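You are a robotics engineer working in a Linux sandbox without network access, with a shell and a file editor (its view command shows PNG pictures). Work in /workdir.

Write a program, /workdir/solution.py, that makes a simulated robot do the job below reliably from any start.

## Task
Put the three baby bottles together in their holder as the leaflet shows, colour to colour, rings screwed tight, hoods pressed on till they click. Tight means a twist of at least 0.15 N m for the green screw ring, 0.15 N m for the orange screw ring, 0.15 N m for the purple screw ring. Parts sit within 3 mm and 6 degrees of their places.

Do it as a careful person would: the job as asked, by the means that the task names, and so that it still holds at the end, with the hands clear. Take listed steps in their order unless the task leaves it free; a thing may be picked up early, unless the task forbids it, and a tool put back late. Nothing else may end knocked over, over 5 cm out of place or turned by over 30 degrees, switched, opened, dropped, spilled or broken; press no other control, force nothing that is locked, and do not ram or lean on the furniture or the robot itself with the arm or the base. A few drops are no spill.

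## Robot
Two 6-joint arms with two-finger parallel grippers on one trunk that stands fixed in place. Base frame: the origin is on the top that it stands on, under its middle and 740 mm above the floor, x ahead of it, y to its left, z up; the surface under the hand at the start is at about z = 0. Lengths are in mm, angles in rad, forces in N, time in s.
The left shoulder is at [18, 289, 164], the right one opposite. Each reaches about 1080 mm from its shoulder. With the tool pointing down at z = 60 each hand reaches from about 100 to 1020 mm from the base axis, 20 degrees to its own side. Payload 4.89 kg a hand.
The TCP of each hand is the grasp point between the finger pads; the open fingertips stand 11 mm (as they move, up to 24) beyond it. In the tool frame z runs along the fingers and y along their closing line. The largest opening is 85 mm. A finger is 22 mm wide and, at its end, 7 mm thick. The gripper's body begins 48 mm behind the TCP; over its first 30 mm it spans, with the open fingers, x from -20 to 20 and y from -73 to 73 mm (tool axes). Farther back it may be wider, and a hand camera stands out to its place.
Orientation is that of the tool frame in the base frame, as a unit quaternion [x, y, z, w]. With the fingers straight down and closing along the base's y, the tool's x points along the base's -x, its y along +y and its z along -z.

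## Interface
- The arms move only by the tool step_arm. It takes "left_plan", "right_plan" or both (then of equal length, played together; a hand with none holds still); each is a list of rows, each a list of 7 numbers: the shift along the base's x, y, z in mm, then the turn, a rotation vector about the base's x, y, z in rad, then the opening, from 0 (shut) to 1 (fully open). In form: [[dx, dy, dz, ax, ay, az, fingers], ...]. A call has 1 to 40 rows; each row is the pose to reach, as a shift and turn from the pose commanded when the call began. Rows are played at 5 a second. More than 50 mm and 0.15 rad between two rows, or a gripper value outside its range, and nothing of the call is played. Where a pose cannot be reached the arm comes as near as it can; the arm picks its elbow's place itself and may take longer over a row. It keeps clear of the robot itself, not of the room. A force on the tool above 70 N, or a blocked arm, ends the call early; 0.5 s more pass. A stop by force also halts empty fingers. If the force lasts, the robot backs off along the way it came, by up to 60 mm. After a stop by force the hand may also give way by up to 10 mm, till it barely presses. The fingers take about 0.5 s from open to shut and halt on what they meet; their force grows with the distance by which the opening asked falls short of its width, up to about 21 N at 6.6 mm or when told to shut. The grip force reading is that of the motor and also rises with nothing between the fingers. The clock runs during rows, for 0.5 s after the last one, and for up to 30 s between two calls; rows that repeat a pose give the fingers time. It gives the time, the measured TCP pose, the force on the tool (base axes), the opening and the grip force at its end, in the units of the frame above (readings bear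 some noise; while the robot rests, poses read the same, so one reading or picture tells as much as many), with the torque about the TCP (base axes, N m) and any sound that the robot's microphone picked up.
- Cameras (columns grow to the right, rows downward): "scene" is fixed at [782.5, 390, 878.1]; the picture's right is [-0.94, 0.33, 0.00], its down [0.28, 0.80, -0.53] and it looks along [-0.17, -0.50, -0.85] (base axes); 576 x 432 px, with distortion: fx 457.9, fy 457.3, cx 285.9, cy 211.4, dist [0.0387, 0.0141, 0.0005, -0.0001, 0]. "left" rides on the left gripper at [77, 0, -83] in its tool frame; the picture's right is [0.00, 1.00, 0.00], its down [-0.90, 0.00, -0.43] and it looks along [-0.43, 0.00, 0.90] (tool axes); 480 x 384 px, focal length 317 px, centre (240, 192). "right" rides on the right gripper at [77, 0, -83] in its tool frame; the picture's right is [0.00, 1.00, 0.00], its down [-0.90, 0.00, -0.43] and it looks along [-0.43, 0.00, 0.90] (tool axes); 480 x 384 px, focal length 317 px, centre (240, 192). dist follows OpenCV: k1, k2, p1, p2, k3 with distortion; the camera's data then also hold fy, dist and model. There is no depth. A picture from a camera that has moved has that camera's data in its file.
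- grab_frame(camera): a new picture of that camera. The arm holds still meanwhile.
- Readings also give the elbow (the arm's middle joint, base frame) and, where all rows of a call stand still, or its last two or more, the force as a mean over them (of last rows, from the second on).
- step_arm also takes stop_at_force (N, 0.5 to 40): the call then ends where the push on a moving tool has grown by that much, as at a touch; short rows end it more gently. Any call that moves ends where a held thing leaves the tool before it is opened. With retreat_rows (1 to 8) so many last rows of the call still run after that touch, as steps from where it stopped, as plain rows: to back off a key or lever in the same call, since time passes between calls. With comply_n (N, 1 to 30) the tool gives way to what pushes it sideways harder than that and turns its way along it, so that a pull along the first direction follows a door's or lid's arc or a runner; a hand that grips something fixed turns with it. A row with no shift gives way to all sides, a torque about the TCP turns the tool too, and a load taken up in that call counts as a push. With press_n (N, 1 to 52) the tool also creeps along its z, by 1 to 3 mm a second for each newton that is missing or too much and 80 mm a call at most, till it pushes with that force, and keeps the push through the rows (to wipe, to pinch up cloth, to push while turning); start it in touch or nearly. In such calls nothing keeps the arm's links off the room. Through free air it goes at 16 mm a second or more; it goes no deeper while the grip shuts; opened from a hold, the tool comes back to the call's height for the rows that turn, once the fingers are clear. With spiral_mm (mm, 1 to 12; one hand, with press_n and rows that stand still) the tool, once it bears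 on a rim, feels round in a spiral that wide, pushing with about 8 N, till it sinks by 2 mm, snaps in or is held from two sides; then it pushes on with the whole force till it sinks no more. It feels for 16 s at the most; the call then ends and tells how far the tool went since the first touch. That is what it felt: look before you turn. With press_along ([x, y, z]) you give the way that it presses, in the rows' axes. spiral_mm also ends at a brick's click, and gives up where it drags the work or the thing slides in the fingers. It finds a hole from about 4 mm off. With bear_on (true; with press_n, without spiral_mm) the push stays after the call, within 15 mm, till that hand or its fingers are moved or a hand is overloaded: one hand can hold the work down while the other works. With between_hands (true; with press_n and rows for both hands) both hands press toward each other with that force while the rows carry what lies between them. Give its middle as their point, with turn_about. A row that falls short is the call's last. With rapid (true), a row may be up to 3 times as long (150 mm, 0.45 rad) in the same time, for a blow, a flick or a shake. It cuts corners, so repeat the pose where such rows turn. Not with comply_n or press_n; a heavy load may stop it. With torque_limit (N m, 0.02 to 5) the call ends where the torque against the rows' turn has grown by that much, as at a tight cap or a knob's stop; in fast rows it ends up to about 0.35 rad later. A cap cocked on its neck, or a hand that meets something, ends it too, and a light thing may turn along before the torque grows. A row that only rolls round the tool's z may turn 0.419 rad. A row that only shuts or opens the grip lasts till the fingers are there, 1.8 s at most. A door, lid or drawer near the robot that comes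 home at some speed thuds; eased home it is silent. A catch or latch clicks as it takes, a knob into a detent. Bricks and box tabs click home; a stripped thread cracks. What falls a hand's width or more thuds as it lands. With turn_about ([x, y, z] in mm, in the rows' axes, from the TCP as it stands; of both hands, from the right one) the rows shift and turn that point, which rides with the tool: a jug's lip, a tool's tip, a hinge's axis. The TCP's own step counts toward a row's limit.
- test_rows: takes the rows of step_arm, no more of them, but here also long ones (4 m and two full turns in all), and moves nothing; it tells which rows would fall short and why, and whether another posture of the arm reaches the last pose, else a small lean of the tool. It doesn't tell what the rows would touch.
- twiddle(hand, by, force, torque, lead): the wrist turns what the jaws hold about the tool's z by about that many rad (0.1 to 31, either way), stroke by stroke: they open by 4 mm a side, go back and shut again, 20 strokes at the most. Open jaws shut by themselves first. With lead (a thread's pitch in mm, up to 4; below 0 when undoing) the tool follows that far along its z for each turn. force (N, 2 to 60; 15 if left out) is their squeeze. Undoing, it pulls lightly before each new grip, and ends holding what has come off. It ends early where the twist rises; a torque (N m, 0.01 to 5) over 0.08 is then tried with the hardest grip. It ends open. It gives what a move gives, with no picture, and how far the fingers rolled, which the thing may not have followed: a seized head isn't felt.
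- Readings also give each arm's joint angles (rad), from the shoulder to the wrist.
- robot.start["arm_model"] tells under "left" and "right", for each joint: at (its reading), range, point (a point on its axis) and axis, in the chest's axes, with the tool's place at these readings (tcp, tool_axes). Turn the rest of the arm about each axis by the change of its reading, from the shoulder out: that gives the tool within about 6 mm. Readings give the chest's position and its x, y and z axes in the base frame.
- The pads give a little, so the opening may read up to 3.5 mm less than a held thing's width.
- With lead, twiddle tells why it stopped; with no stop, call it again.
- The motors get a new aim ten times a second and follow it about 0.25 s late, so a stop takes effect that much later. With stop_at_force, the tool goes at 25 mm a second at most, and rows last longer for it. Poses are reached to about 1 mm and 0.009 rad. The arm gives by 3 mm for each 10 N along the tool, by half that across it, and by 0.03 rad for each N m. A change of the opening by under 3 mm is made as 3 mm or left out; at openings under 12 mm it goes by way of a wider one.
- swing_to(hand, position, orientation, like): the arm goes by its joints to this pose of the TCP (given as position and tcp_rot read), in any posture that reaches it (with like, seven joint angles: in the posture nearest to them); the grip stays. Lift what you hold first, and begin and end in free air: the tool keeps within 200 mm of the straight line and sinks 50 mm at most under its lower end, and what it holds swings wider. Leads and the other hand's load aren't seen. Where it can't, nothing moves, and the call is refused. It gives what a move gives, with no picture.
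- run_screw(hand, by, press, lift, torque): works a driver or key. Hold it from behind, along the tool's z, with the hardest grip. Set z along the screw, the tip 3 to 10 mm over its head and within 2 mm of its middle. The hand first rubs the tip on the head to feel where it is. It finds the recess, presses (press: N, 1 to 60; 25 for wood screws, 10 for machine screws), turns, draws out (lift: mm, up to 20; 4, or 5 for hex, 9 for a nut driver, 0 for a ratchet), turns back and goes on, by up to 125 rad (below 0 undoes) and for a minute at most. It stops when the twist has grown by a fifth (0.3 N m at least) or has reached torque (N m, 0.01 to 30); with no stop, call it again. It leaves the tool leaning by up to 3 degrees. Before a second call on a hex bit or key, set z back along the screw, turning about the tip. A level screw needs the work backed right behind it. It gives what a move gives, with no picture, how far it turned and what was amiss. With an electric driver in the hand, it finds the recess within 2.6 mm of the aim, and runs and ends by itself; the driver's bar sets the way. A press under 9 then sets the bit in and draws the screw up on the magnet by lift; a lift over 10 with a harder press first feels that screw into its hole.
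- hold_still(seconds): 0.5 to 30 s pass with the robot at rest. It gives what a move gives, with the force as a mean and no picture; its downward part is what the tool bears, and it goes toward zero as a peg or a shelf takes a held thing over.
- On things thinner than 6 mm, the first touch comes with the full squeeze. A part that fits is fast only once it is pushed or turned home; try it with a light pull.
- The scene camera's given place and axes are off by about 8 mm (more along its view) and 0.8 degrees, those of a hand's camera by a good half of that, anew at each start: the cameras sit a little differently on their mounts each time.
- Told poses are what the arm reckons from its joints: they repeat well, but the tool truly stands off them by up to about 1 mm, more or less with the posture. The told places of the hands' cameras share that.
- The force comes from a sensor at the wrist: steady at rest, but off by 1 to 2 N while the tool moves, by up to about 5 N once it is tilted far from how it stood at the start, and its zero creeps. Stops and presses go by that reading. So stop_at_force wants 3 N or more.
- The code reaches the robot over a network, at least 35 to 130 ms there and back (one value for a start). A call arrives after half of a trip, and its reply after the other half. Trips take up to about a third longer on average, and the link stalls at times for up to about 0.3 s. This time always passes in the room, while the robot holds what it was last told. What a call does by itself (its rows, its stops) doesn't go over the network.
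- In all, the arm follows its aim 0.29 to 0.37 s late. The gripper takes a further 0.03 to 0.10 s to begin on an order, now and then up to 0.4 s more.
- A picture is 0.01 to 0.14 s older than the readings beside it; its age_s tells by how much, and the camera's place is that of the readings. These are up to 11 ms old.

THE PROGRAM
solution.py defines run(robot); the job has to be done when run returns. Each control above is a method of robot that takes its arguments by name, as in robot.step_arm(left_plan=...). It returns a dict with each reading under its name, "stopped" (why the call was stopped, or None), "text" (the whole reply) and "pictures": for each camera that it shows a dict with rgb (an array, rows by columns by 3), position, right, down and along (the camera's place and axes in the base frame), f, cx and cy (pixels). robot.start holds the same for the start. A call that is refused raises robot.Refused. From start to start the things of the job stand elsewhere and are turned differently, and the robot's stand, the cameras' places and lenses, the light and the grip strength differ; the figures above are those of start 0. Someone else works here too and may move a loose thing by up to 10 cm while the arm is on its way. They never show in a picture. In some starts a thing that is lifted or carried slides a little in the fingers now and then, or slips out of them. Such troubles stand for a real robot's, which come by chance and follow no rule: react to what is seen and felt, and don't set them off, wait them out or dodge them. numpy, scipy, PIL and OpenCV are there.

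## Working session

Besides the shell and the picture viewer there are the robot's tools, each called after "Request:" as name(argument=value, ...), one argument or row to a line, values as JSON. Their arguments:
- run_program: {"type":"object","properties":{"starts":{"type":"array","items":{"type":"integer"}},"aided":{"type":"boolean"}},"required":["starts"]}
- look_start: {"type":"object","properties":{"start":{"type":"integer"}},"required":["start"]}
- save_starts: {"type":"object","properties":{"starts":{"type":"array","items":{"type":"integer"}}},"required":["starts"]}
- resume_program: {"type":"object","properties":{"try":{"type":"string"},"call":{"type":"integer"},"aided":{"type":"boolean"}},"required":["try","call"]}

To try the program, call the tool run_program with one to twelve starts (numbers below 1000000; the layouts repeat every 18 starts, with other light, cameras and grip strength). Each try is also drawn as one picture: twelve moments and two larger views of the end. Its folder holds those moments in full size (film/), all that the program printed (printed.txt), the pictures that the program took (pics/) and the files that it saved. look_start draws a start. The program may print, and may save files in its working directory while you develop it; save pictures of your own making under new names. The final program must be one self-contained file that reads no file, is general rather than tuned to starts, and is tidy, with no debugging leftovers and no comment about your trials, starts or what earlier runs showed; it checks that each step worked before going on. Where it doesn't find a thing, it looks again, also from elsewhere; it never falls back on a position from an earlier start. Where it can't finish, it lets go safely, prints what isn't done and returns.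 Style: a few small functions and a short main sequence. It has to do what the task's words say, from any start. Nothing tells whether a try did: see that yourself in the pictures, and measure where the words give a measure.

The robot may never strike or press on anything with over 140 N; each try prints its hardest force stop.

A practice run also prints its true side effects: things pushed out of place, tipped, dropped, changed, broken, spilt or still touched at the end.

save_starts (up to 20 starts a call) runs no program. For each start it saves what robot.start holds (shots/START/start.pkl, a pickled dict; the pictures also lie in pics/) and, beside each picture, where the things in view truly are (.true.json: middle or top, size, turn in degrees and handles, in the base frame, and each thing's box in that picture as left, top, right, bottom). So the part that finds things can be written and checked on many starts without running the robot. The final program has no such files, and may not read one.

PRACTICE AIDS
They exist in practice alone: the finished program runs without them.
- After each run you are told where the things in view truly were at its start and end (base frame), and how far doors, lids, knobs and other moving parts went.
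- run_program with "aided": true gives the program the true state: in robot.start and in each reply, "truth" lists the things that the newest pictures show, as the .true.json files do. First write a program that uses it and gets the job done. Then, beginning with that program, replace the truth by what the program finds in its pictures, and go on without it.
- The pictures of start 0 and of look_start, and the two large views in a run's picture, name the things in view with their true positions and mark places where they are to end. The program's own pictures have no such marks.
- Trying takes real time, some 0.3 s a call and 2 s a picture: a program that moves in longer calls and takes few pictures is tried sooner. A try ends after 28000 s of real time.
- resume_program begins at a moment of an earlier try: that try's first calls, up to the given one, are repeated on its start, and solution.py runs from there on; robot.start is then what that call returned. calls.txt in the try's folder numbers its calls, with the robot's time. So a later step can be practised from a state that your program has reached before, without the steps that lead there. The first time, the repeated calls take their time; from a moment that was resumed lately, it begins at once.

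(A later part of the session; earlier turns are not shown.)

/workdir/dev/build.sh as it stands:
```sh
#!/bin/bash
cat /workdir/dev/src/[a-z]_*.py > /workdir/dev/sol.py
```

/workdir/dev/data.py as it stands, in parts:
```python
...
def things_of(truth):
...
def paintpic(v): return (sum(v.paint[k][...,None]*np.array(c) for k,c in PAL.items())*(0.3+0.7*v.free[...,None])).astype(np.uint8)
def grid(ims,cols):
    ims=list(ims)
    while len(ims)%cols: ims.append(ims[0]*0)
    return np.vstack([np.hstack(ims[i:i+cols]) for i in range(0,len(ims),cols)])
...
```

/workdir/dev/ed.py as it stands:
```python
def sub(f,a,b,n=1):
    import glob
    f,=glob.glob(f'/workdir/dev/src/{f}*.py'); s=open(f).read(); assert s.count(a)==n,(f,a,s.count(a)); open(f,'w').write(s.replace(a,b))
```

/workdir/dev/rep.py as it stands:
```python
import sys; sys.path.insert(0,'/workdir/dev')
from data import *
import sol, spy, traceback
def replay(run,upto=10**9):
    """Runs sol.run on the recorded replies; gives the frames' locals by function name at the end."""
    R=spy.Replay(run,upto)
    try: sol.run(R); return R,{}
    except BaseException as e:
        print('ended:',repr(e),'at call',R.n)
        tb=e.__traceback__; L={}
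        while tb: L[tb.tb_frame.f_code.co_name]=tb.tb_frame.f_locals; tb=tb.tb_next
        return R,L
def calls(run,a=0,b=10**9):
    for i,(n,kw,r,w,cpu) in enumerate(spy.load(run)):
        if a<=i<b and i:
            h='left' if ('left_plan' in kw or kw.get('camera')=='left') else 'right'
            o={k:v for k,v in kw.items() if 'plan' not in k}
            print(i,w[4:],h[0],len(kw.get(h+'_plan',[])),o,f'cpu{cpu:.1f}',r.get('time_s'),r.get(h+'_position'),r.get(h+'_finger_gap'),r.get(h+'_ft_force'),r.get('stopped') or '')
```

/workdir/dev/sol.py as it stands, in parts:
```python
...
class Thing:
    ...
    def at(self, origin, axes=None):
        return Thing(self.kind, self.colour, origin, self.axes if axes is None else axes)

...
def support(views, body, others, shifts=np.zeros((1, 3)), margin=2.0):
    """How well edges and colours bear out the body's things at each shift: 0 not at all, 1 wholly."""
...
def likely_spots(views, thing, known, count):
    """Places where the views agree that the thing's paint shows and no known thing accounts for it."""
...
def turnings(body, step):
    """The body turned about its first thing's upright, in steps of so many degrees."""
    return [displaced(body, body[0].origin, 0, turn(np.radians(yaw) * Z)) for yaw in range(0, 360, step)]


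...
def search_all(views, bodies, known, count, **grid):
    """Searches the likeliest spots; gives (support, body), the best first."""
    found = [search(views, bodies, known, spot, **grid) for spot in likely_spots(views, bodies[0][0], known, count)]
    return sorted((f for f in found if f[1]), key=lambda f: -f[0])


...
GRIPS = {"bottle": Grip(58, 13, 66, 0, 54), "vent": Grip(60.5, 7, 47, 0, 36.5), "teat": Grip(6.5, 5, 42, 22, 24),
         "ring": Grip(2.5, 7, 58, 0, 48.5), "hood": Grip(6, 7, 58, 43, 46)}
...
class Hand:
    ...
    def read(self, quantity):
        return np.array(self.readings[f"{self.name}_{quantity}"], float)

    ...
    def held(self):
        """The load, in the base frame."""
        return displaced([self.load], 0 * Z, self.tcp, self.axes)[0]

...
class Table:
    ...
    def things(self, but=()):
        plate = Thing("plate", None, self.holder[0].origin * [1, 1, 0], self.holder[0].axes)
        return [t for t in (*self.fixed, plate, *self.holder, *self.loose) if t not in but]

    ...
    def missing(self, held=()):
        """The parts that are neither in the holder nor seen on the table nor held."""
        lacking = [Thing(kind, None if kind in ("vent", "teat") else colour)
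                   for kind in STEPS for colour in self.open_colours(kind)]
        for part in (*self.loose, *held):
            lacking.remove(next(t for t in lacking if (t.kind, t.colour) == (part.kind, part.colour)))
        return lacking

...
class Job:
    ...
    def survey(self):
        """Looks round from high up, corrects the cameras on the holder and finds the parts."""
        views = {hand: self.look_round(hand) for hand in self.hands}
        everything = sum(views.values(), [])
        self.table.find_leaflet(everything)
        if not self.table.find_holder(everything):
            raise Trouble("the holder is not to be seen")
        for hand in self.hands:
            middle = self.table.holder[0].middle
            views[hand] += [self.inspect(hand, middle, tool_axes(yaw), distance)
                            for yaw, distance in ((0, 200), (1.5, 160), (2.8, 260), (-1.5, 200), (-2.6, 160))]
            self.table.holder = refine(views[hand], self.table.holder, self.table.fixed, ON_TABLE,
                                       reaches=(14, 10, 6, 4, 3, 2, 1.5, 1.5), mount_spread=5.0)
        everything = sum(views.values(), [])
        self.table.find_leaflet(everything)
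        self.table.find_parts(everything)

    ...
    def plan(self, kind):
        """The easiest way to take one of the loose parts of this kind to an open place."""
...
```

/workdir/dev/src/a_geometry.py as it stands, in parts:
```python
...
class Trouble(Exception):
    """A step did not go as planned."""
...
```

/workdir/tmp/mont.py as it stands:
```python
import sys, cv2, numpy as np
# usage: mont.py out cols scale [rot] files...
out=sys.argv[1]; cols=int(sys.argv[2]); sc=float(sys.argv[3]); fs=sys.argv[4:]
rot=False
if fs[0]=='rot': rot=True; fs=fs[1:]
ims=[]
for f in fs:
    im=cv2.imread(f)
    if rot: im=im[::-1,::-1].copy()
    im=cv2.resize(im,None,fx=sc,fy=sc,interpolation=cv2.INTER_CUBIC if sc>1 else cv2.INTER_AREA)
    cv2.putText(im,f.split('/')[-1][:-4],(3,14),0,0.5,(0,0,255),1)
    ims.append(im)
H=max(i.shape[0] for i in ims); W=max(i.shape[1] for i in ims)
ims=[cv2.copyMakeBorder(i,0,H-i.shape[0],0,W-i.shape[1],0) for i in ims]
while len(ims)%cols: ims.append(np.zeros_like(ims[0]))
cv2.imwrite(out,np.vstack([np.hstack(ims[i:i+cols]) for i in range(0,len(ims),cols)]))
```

View /workdir/tmp/m.png

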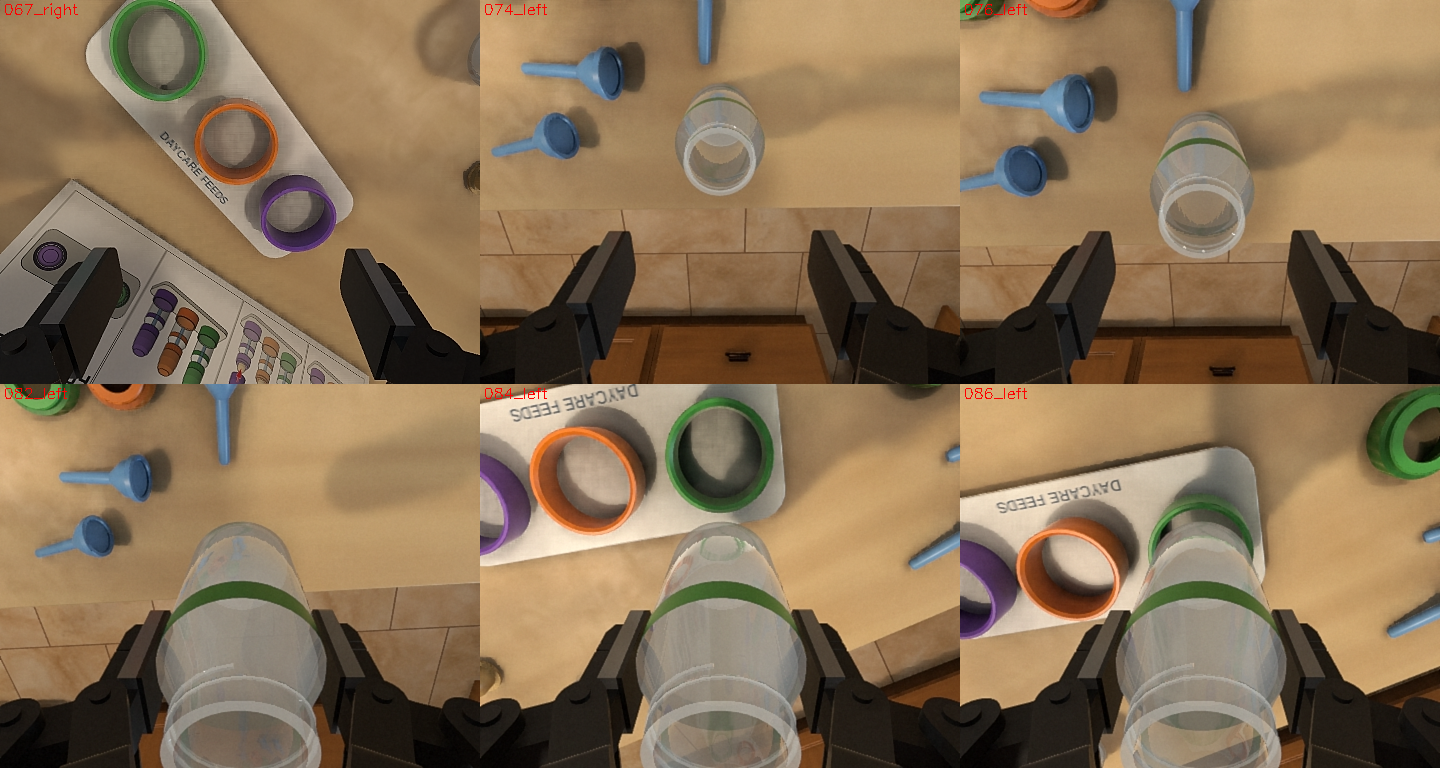

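```bash
cd /workdir; python - <<'E'
import sys; sys.path.insert(0,'dev')
from ed import sub
sub('g','''        if abs(hand.gap - GRIPS[held.kind].width) > 4 or support([view], [held], [])[0] < 0.2:
            raise Trouble(f"the {held.kind} is not in the fingers")
        rigid = Rotation.from_matrix(held.axes).as_matrix()
        hand.load = held.at(hand.axes.T @ (held.origin - hand.tcp), hand.axes.T @ rigid)
''','''        print("load", held.kind, hand.gap, hand.axes.T @ (held.middle - hand.held.middle), np.degrees(held.tilt - hand.held.tilt).round(1), support([view], [held], []))
''')
sub('g','''        if hand.tcp[2] > tcp[2] + 3:
''','''        print("placed", kind, colour, hand.name, np.degrees(plan.lean), hand.tcp - tcp, hand.read("ft_force"))
        if hand.tcp[2] > tcp[2] + 3:
''')
E
dev/build.sh
```

```text
(no output)
```

Request:
run_program(
  starts=[1,18,20,27],
  aided=true,
)

```text
start 1: the program ran to its end; ended at 343 s after 173 calls; force stops 0; side effects: none; picture: runs/018_start1/film.png
truly, at the start (base frame, mm): bottle holder middle [499.0, -111.0, 19.0], turned -110.0 degrees; green banded bottle middle [651.0, 253.0, 55.0], turned -178.0 degrees; vent tube middle [670.0, 91.0, 11.0], turned 51.0 degrees; rubber teat middle [669.0, -328.0, 22.0], turned -155.0 degrees; orange banded bottle middle [665.0, -255.0, 55.0], turned 90.0 degrees; vent tube middle [613.0, 137.0, 11.0], turned 141.0 degrees; rubber teat middle [588.0, -328.0, 22.0], turned -167.0 degrees; purple banded bottle middle [666.0, -409.0, 55.0], turned -67.0 degrees; vent tube middle [573.0, 243.0, 11.0], turned -129.0 degrees; rubber teat middle [462.0, 106.0, 22.0], turned 16.0 degrees; green screw ring middle [540.0, 110.0, 11.0], turned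 -180.0 degrees; green bottle hood middle [495.0, 230.0, 23.0], turned 90.0 degrees; orange screw ring middle [540.0, 170.0, 11.0], turned 90.0 degrees; orange bottle hood middle [475.0, 170.0, 23.0], turned 90.0 degrees; purple screw ring middle [381.0, 117.0, 11.0], turned 121.0 degrees; purple bottle hood middle [435.0, 230.0, 23.0], turned 0.0 degrees
truly, at the end (base frame, mm): bottle holder middle [499.0, -111.0, 19.0], turned -110.0 degrees; green banded bottle middle [531.0, -33.0, 67.0], turned 156.0 degrees; vent tube middle [670.0, 91.0, 11.0], turned 51.0 degrees; rubber teat middle [669.0, -328.0, 22.0], turned -155.0 degrees; orange banded bottle middle [502.0, -113.0, 67.0], turned 116.0 degrees; vent tube middle [531.0, -33.0, 89.0], turned -15.0 degrees; rubber teat middle [588.0, -328.0, 22.0], turned -167.0 degrees; purple banded bottle middle [474.0, -190.0, 67.0], turned -167.0 degrees; vent tube middle [474.0, -191.0, 89.0], turned -128.0 degrees; rubber teat middle [462.0, 106.0, 22.0], turned 16.0 degrees; green screw ring middle [540.0, 110.0, 11.0], turned -180.0 degrees; green bottle hood middle [495.0, 230.0, 23.0], turned 90.0 degrees; orange screw ring middle [540.0, 170.0, 11.0], turned 90.0 degrees; orange bottle hood middle [475.0, 170.0, 23.0], turned 90.0 degrees; purple screw ring middle [381.0, 117.0, 11.0], turned 121.0 degrees; purple bottle hood middle [435.0, 230.0, 23.0], turned 0.0 degrees
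load bottle 53.5 [ 0.72  0.75 -2.17] 0.5 [0.79]
load bottle 53.5 [ 1.08  0.18 -2.26] 0.2 [0.73]
load bottle 53.5 [-1.5   1.3  12.65] 5.7 [0.44]
placed bottle green left 0.0 [ 0.09  0.29 -0.1 ] [-0.2  0.2  3.2]
verify bottle green [-0.1  0.7  1.1] 0.1 0.82
load bottle 54.0 [ 0.93 -0.08 -1.73] 0.4 [0.78]
load bottle 54.0 [2.84 0.44 7.09] 3.2 [0.55]
load bottle 54.0 [ 1.05 -0.06 18.14] 1.9 [0.52]
placed bottle orange right 0.0 [-0.05  0.11  0.1 ] [0.2 0.3 2.3]
verify bottle orange [-0.8 -1.1  1.4] 0.1 0.78
load bottle 53.2 [ 0.95  0.02 -1.48] 0.2 [0.78]
load bottle 53.2 [-2.03 -0.06 -0.48] 1.2 [0.59]
load bottle 53.2 [-1.5  -0.37 -0.7 ] 0.9 [0.54]
  [117] place/slide/step: stopped in row 7 (right hand): the force on the tool changed by as much as was asked; the commanded pose now lies on the row's line, as far along as the tool got []
placed bottle purple right -14.999999999999998 [-0.13  0.04  0.01] [ 0.2 -0.3  0.3]
verify bottle purple [ 3.4  2.8 -0.7] 2.6 0.57
load vent 36.0 [0.6  0.38 0.21] -0.5 [0.88]
load vent 36.0 [ 1.39  0.13 -0.26] 0.4 [0.76]
load vent 36.0 [ 2.22  0.39 -0.91] 1.3 [0.75]
  [142] place/slide/step: stopped in row 7 (left hand): the force on the tool changed by as much as was asked; the commanded pose now lies on the row's line, as far along as the tool got []
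placed vent green left 45.0 [ 0.36 -0.12  2.97] [-1.2  3.   1.6]
verify vent green [-0.1 -0.   0.4] 0.9 0.83
load vent 36.0 [ 0.17  0.81 -1.3 ] -0.3 [0.79]
load vent 36.0 [-3.68  0.55  3.61] 1.9 [0.56]
load vent 36.0 [-3.97  0.02  4.31] 2.1 [0.52]
  [166] place/slide/step: stopped in row 7 (left hand): the force on the tool changed by as much as was asked; the commanded pose now lies on the row's line, as far along as the tool got []
placed vent purple left -75.0 [ 0.04 -0.2   2.65] [ 2.5 -1.5  6.4]
verify vent purple [-0.5 -0.4 -0. ] 0.8 0.85
Traceback (most recent call last):
  File "solution.py", line 7, in run
    try: sol.run(spy.Spy(robot))
         ~~~~~~~^^^^^^^^^^^^^^^^
  File "/workdir/dev/sol.py", line 1041, in run
    plan = job.plan(kind)
  File "/workdir/dev/sol.py", line 880, in plan
    raise Trouble(f"no free grip on a {kind}")
sol.Trouble: no free grip on a vent

start 18: the program ran to its end; ended at 48 s after 26 calls; force stops 0; side effects: none; picture: runs/018_start18/film.png
truly, at the start (base frame, mm): bottle holder middle [511.0, -39.0, 19.0], turned -6.0 degrees; green banded bottle middle [655.0, 236.0, 55.0], turned -91.0 degrees; vent tube middle [664.0, 137.0, 11.0], turned 46.0 degrees; rubber teat middle [664.0, -360.0, 22.0], turned -154.0 degrees; orange banded bottle middle [558.0, -289.0, 55.0], turned -163.0 degrees; vent tube middle [601.0, 102.0, 11.0], turned 47.0 degrees; rubber teat middle [600.0, -395.0, 22.0], turned 178.0 degrees; purple banded bottle middle [648.0, -242.0, 55.0], turned 57.0 degrees; vent tube middle [575.0, 243.0, 11.0], turned -124.0 degrees; rubber teat middle [378.0, 107.0, 22.0], turned -106.0 degrees; green screw ring middle [540.0, 110.0, 11.0], turned -180.0 degrees; green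 bottle hood middle [495.0, 230.0, 23.0], turned 90.0 degrees; orange screw ring middle [540.0, 170.0, 11.0], turned 90.0 degrees; orange bottle hood middle [475.0, 170.0, 23.0], turned 90.0 degrees; purple screw ring middle [475.0, 110.0, 11.0], turned -180.0 degrees; purple bottle hood middle [435.0, 230.0, 23.0], turned -90.0 degrees
truly, at the end (base frame, mm): bottle holder middle [511.0, -39.0, 19.0], turned -6.0 degrees; green banded bottle middle [655.0, 236.0, 55.0], turned -91.0 degrees; vent tube middle [664.0, 137.0, 11.0], turned 46.0 degrees; rubber teat middle [664.0, -360.0, 22.0], turned -154.0 degrees; orange banded bottle middle [558.0, -289.0, 55.0], turned -163.0 degrees; vent tube middle [601.0, 102.0, 11.0], turned 47.0 degrees; rubber teat middle [600.0, -395.0, 22.0], turned 178.0 degrees; purple banded bottle middle [648.0, -242.0, 55.0], turned 57.0 degrees; vent tube middle [575.0, 243.0, 11.0], turned -124.0 degrees; rubber teat middle [378.0, 107.0, 22.0], turned -106.0 degrees; green screw ring middle [540.0, 110.0, 11.0], turned -180.0 degrees; green bottle hood middle [495.0, 230.0, 23.0], turned 90.0 degrees; orange screw ring middle [540.0, 170.0, 11.0], turned 90.0 degrees; orange bottle hood middle [475.0, 170.0, 23.0], turned 90.0 degrees; purple screw ring middle [475.0, 110.0, 11.0], turned -180.0 degrees; purple bottle hood middle [435.0, 230.0, 23.0], turned -90.0 degrees
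Traceback (most recent call last):
  File "solution.py", line 7, in run
    try: sol.run(spy.Spy(robot))
         ~~~~~~~^^^^^^^^^^^^^^^^
  File "/workdir/dev/sol.py", line 1038, in run
    job.survey()
    ~~~~~~~~~~^^
  File "/workdir/dev/sol.py", line 834, in survey
    raise Trouble("the holder is not to be seen")
sol.Trouble: the holder is not to be seen

start 20: the program ran to its end; ended at 302 s after 144 calls; force stops 0; side effects: daycare green vent is still touched; daycare purple bottle is still touched; picture: runs/018_start20/film.png
truly, at the start (base frame, mm): bottle holder middle [540.0, -88.0, 19.0], turned -171.0 degrees; green banded bottle middle [674.0, 239.0, 55.0], turned -164.0 degrees; vent tube middle [671.0, 123.0, 11.0], turned 26.0 degrees; rubber teat middle [665.0, -325.0, 22.0], turned 163.0 degrees; orange banded bottle middle [558.0, -293.0, 55.0], turned 171.0 degrees; vent tube middle [604.0, 130.0, 11.0], turned 139.0 degrees; rubber teat middle [584.0, -366.0, 22.0], turned -172.0 degrees; purple banded bottle middle [667.0, -423.0, 55.0], turned -9.0 degrees; vent tube middle [582.0, 257.0, 11.0], turned -127.0 degrees; rubber teat middle [400.0, 143.0, 22.0], turned -44.0 degrees; green screw ring middle [540.0, 110.0, 11.0], turned -180.0 degrees; green bottle hood middle [495.0, 230.0, 23.0], turned 90.0 degrees; orange screw ring middle [540.0, 170.0, 11.0], turned -180.0 degrees; orange bottle hood middle [426.0, 43.0, 23.0], turned -75.0 degrees; purple screw ring middle [475.0, 110.0, 11.0], turned -180.0 degrees; purple bottle hood middle [431.0, 238.0, 23.0], turned -88.0 degrees
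truly, at the end (base frame, mm): bottle holder middle [540.0, -88.0, 19.0], turned -171.0 degrees; green banded bottle middle [623.0, -79.0, 67.0], turned 176.0 degrees; vent tube middle [457.0, -107.0, 99.0], turned -67.0 degrees; rubber teat middle [665.0, -325.0, 22.0], turned 163.0 degrees; orange banded bottle middle [539.0, -92.0, 67.0], turned -163.0 degrees; vent tube middle [604.0, 130.0, 11.0], turned 139.0 degrees; rubber teat middle [584.0, -366.0, 22.0], turned -172.0 degrees; purple banded bottle middle [457.0, -106.0, 67.0], turned 99.0 degrees; vent tube middle [582.0, 257.0, 11.0], turned -127.0 degrees; rubber teat middle [400.0, 143.0, 22.0], turned -44.0 degrees; green screw ring middle [540.0, 110.0, 11.0], turned -180.0 degrees; green bottle hood middle [495.0, 230.0, 23.0], turned 90.0 degrees; orange screw ring middle [540.0, 170.0, 11.0], turned -180.0 degrees; orange bottle hood middle [426.0, 43.0, 23.0], turned -75.0 degrees; purple screw ring middle [475.0, 110.0, 11.0], turned -180.0 degrees; purple bottle hood middle [431.0, 238.0, 23.0], turned -88.0 degrees
load bottle 54.0 [ 1.02 -0.73 -0.01] 1.3 [0.75]
load bottle 54.0 [ 0.19 -0.64 -1.99] -0.0 [0.73]
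load bottle 54.0 [-0.15 -0.86 -1.02] 0.1 [0.63]
placed bottle green left 0.0 [-0.22  0.01 -0.3 ] [-0.4 -0.6  1.4]
verify bottle green [-0.7 -1.   1.2] 0.1 0.83
load bottle 53.6 [ 0.37  0.   -1.68] 0.0 [0.76]
load bottle 53.6 [ 0.79  0.28 -2.27] -0.2 [0.63]
load bottle 53.6 [ 0.49  0.15 -2.49] -0.1 [0.47]
placed bottle orange right 0.0 [-0.27  0.26  0.11] [-0.7 -0.6  4.7]
verify bottle orange [-0.6  0.2  1.8] 0.4 0.73
load bottle 54.0 [ 0.57  0.67 -1.69] 0.5 [0.73]
load bottle 54.0 [-1.53  0.23  1.55] 2.2 [0.49]
load bottle 54.0 [-1.67  0.18  1.51] 2.4 [0.5]
placed bottle purple right 29.999999999999996 [-0.15  0.    0.5 ] [ 0.1 -0.1  3.6]
verify bottle purple [0.5 0.6 0.2] 0.1 0.59
load vent 36.0 [-0.26  0.33  0.12] -0.4 [0.87]
load vent 36.0 [-2.49 -1.    2.04] 0.9 [0.82]
load vent 36.0 [-0.9  -1.2  -0.14] 0.6 [0.83]
  [144] place/slide/step: stopped in row 7 (left hand): the force on the tool changed by as much as was asked; the commanded pose now lies on the row's line, as far along as the tool got []
placed vent purple left 45.0 [-0.2   0.18  3.57] [-0.4  0.3  0.3]
Traceback (most recent call last):
  File "solution.py", line 7, in run
    try: sol.run(spy.Spy(robot))
         ~~~~~~~^^^^^^^^^^^^^^^^
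  File "/workdir/dev/sol.py", line 1043, in run
    job.place(plan)
    ~~~~~~~~~^^^^^^
  File "/workdir/dev/sol.py", line 954, in place
    raise Trouble(f"the {kind} does not go home")
sol.Trouble: the vent does not go home

start 27: the program ran to its end; ended at 222 s after 101 calls; force stops 0; side effects: none; picture: runs/018_start27/film.png
truly, at the start (base frame, mm): bottle holder middle [389.0, 19.0, 19.0], turned -103.0 degrees; green banded bottle middle [219.0, 373.0, 55.0], turned -88.0 degrees; vent tube middle [291.0, 309.0, 11.0], turned 84.0 degrees; rubber teat middle [661.0, -109.0, 22.0], turned -174.0 degrees; orange banded bottle middle [528.0, -94.0, 55.0], turned -143.0 degrees; vent tube middle [265.0, 253.0, 11.0], turned -169.0 degrees; rubber teat middle [599.0, -151.0, 22.0], turned -134.0 degrees; purple banded bottle middle [591.0, -7.0, 55.0], turned -133.0 degrees; vent tube middle [183.0, 282.0, 11.0], turned -85.0 degrees; rubber teat middle [96.0, 96.0, 22.0], turned 120.0 degrees; green screw ring middle [362.0, 225.0, 11.0], turned 60.0 degrees; green bottle hood middle [117.0, 230.0, 23.0], turned 135.0 degrees; orange screw ring middle [211.0, 205.0, 11.0], turned -127.0 degrees; orange bottle hood middle [145.0, 173.0, 23.0], turned 135.0 degrees; purple screw ring middle [187.0, 131.0, 11.0], turned 135.0 degrees; purple bottle hood middle [63.0, 194.0, 23.0], turned -47.0 degrees
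truly, at the end (base frame, mm): bottle holder middle [389.0, 19.0, 19.0], turned -103.0 degrees; green banded bottle middle [219.0, 373.0, 55.0], turned -88.0 degrees; vent tube middle [291.0, 309.0, 11.0], turned 84.0 degrees; rubber teat middle [661.0, -109.0, 22.0], turned -174.0 degrees; orange banded bottle middle [393.0, 17.0, 67.0], turned -139.0 degrees; vent tube middle [265.0, 253.0, 11.0], turned -169.0 degrees; rubber teat middle [599.0, -151.0, 22.0], turned -134.0 degrees; purple banded bottle middle [374.0, -65.0, 67.0], turned -144.0 degrees; vent tube middle [183.0, 282.0, 11.0], turned -85.0 degrees; rubber teat middle [96.0, 96.0, 22.0], turned 120.0 degrees; green screw ring middle [362.0, 225.0, 11.0], turned 60.0 degrees; green bottle hood middle [117.0, 230.0, 23.0], turned 135.0 degrees; orange screw ring middle [211.0, 205.0, 11.0], turned -127.0 degrees; orange bottle hood middle [145.0, 173.0, 23.0], turned 135.0 degrees; purple screw ring middle [187.0, 131.0, 11.0], turned 135.0 degrees; purple bottle hood middle [63.0, 194.0, 23.0], turned -47.0 degrees
load bottle 52.7 [-1.04 -0.96  0.52] 0.6 [0.7]
load bottle 52.7 [-0.11 -0.65  0.15] 0.3 [0.64]
load bottle 52.7 [ 0.86 -0.95 17.97] 2.4 [0.51]
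placed bottle orange left 0.0 [ 0.31 -0.14 -0.1 ] [0.2 0.3 2.8]
verify bottle orange [-0.7 -0.4  1. ] 0.1 0.8
load bottle 53.3 [ 0.22 -0.72  1.18] 0.7 [0.71]
load bottle 53.3 [ 0.28 -0.95 -0.95] 0.7 [0.67]
load bottle 53.3 [ 0.78 -1.1   0.43] 1.3 [0.6]
placed bottle purple left 0.0 [0.6  0.03 0.1 ] [ 0.1 -0.1  2.1]
verify bottle purple [-0.7 -1.1  1.8] 0.2 0.81
Traceback (most recent call last):
  File "solution.py", line 7, in run
    try: sol.run(spy.Spy(robot))
         ~~~~~~~^^^^^^^^^^^^^^^^
  File "/workdir/dev/sol.py", line 1041, in run
    plan = job.plan(kind)
  File "/workdir/dev/sol.py", line 880, in plan
    raise Trouble(f"no free grip on a {kind}")
sol.Trouble: no free grip on a bottle
```

```bash
cd /workdir; cat > tmp/a.py <<'E'
import sys; sys.path.insert(0,'/workdir/dev')
from rep import *
run=sys.argv[1]
R,L=replay(run)
job=L['run']['job']
print([h.mount for h in job.hands])
seen={}
for l in R.log:
    for t in l[2].get('truth',[]): seen[(t['name'],tuple(t['centre']))]=t
T=things_of(seen.values())
print('missing',[(t.kind,t.colour) for t in job.table.missing([h.load for h in job.hands if h.load])])
for t in job.table.things():
    c=[x for x in T if x.kind==t.kind]
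    if c:
        x=min(c,key=lambda x:np.linalg.norm(x.middle-t.middle)); print(t.kind,t.colour,x.colour,t.middle,(t.middle-x.middle))
    else: print(t.kind,t.origin)
E
(python tmp/a.py 018_start1 > tmp/o1.txt 2>&1 & python tmp/a.py 018_start27 > tmp/o2.txt 2>&1; wait); grep -v '^load\|^placed\|^verify' tmp/o1.txt tmp/o2.txt -h; python tmp/mont.py tmp/m.png 4 0.8 $(ls runs/018_start18/pics/*.png | tail -10)
```

```text
ended: Trouble('no free grip on a vent') at call 173
[array([ 0.87,  3.99,  2.65, -1.15, -2.  ,  1.06]), array([ 3.36,  0.95, -4.86,  0.02, -0.05, -0.93])]
missing [('vent', None)]
leaflet [ 280.14 -199.4     0.  ]
ribs [ 280.14 -199.4     0.  ]
plate [ 502.64 -111.31    0.  ]
socket orange orange [ 502.64 -111.31   25.  ] [-0.12  1.06  0.  ]
socket green green [531.45 -32.4   25.01] [-0.04  1.03  0.01]
socket purple purple [ 473.82 -190.21   25.  ] [-0.21  1.09  0.  ]
bottle green green [531.46 -32.37  67.  ] [0.46 0.63 0.  ]
bottle orange orange [ 502.64 -111.36   67.  ] [0.64 1.64 0.  ]
bottle purple purple [ 473.87 -190.15   67.  ] [-0.13 -0.15  0.  ]
vent green None [531.85 -32.36  89.  ] [0.85 0.64 0.  ]
vent purple None [ 473.77 -189.89   89.  ] [-0.23  1.11  0.  ]
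teat None None [ 671.55 -328.78   22.  ] [ 2.55 -0.78  0.  ]
teat None None [462.52 105.97  22.  ] [ 0.52 -0.03  0.  ]
teat None None [ 587.64 -329.43   22.  ] [-0.36 -1.43 -0.  ]
ring green green [540.07 110.46  11.  ] [0.07 0.46 0.  ]
hood green green [494.98 229.77  23.  ] [-0.02 -0.23  0.  ]
hood orange orange [474.74 170.5   23.  ] [-0.26  0.5   0.  ]
ring orange orange [540.02 170.26  11.  ] [0.02 0.26 0.  ]
hood purple purple [434.91 229.87  23.  ] [-0.09 -0.13  0.  ]
ring purple purple [380.4  116.57  11.  ] [-0.6  -0.43  0.  ]
ended: Trouble('no free grip on a bottle') at call 101
[array([ 7.28,  0.05, -6.9 , -0.78, -1.79, -0.42]), array([ 2.6 , -3.77, -0.98, -1.39, -0.83,  1.04])]
missing [('bottle', 'green')]
leaflet [ 194.09 -219.37    0.  ]
ribs [ 194.09 -219.37    0.  ]
plate [392.45  17.37   0.  ]
socket orange orange [392.45  17.37  25.  ] [-0.45 -0.73 -0.  ]
socket green green [410.91  99.31  25.  ] [-0.89 -0.63  0.  ]
socket purple purple [373.99 -64.58  25.  ] [-0.02 -0.83 -0.  ]
bottle orange orange [392.47  17.36  67.  ] [-0.53  0.36  0.  ]
bottle purple purple [373.99 -64.57  67.  ] [-0.01  0.43  0.  ]
vent None None [289.63 308.51  11.82] [-1.37 -0.49  0.82]
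vent None None [264.07 252.86  11.82] [-0.93 -0.14  0.82]
vent None None [181.48 281.01  11.82] [-1.52 -0.99  0.82]
teat None None [ 661.99 -106.54   22.  ] [0.99 2.46 0.  ]
teat None None [ 599.81 -142.49   22.  ] [0.81 8.51 0.  ]
teat None None [93.85 97.87 22.  ] [-2.15  1.87  0.  ]
ring green green [361.58 226.48  11.  ] [-0.42  1.48  0.  ]
hood green green [114.61 229.52  23.  ] [-2.39 -0.48  0.  ]
ring orange orange [210.08 204.92  11.  ] [-0.92 -0.08  0.  ]
hood orange orange [143.24 172.8   23.  ] [-1.76 -0.2   0.  ]
hood purple purple [ 60.99 193.96  23.  ] [-2.01 -0.04  0.  ]
ring purple purple [185.85 131.08  11.  ] [-1.15  0.08  0.  ]
```

View /workdir/tmp/m.png

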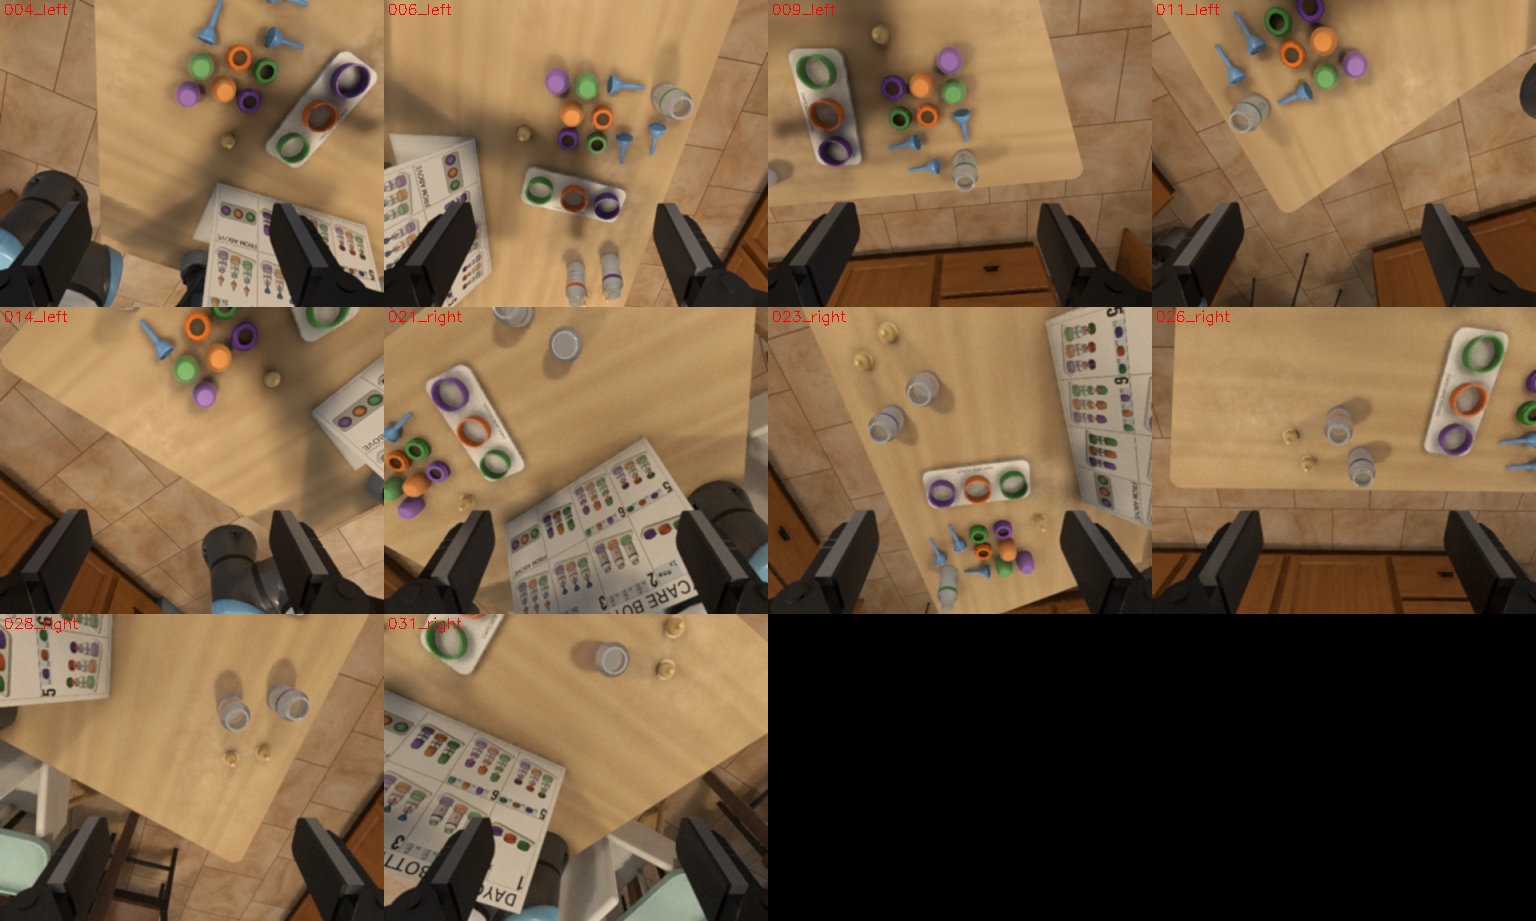

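```bash
cd /workdir; cat > tmp/a.py <<'E'
import sys; sys.path.insert(0,'/workdir/dev')
from rep import *
R,L=replay('018_start18')
job=L['run']['job']; V=L['survey']['everything']; tb=job.table
print([h.wood for h in job.hands])
print(tb.fixed[0].origin)
print(likely_spots(V,tb.holder[0],tb.fixed,6))
for s,b in search_all(V,turnings(tb.holder,6),tb.fixed,4): print(s,[t.origin for t in b])
cv2.imwrite('tmp/m.png',cv2.resize(grid([paintpic(v) for v in V],4),None,fx=.7,fy=.7))
E
time python tmp/a.py
```

```text
ended: Trouble('the holder is not to be seen') at call 26
[array([ 0.23, -0.37], dtype=float32), array([ 0.22, -0.37], dtype=float32)]
[ 211.46 -148.97    0.  ]
[array([470., 168.,  25.]), array([536., 162.,  25.]), array([452., 720.,  25.]), array([548., 720.,  25.]), array([164., 720.,  25.]), array([206., 720.,  25.])]
0.23637202288567885 [array([484.66, 172.05,  12.  ]), array([531.04, 102.02,  12.  ]), array([438.29, 242.09,  12.  ])]
0.20686525471683379 [array([537.74, 160.47,  12.  ]), array([599.26, 217.66,  12.  ]), array([476.21, 103.27,  12.  ])]
0.16638565140172826 [array([458.49, 731.03,  12.  ]), array([374.95, 722.25,  12.  ]), array([542.03, 739.81,  12.  ])]
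0.14100243225161713 [array([542.79, 730.59,  12.  ]), array([460.62, 713.13,  12.  ]), array([624.95, 748.05,  12.  ])]
real	0m15.919s
user	0m15.964s
sys	0m0.164s
```

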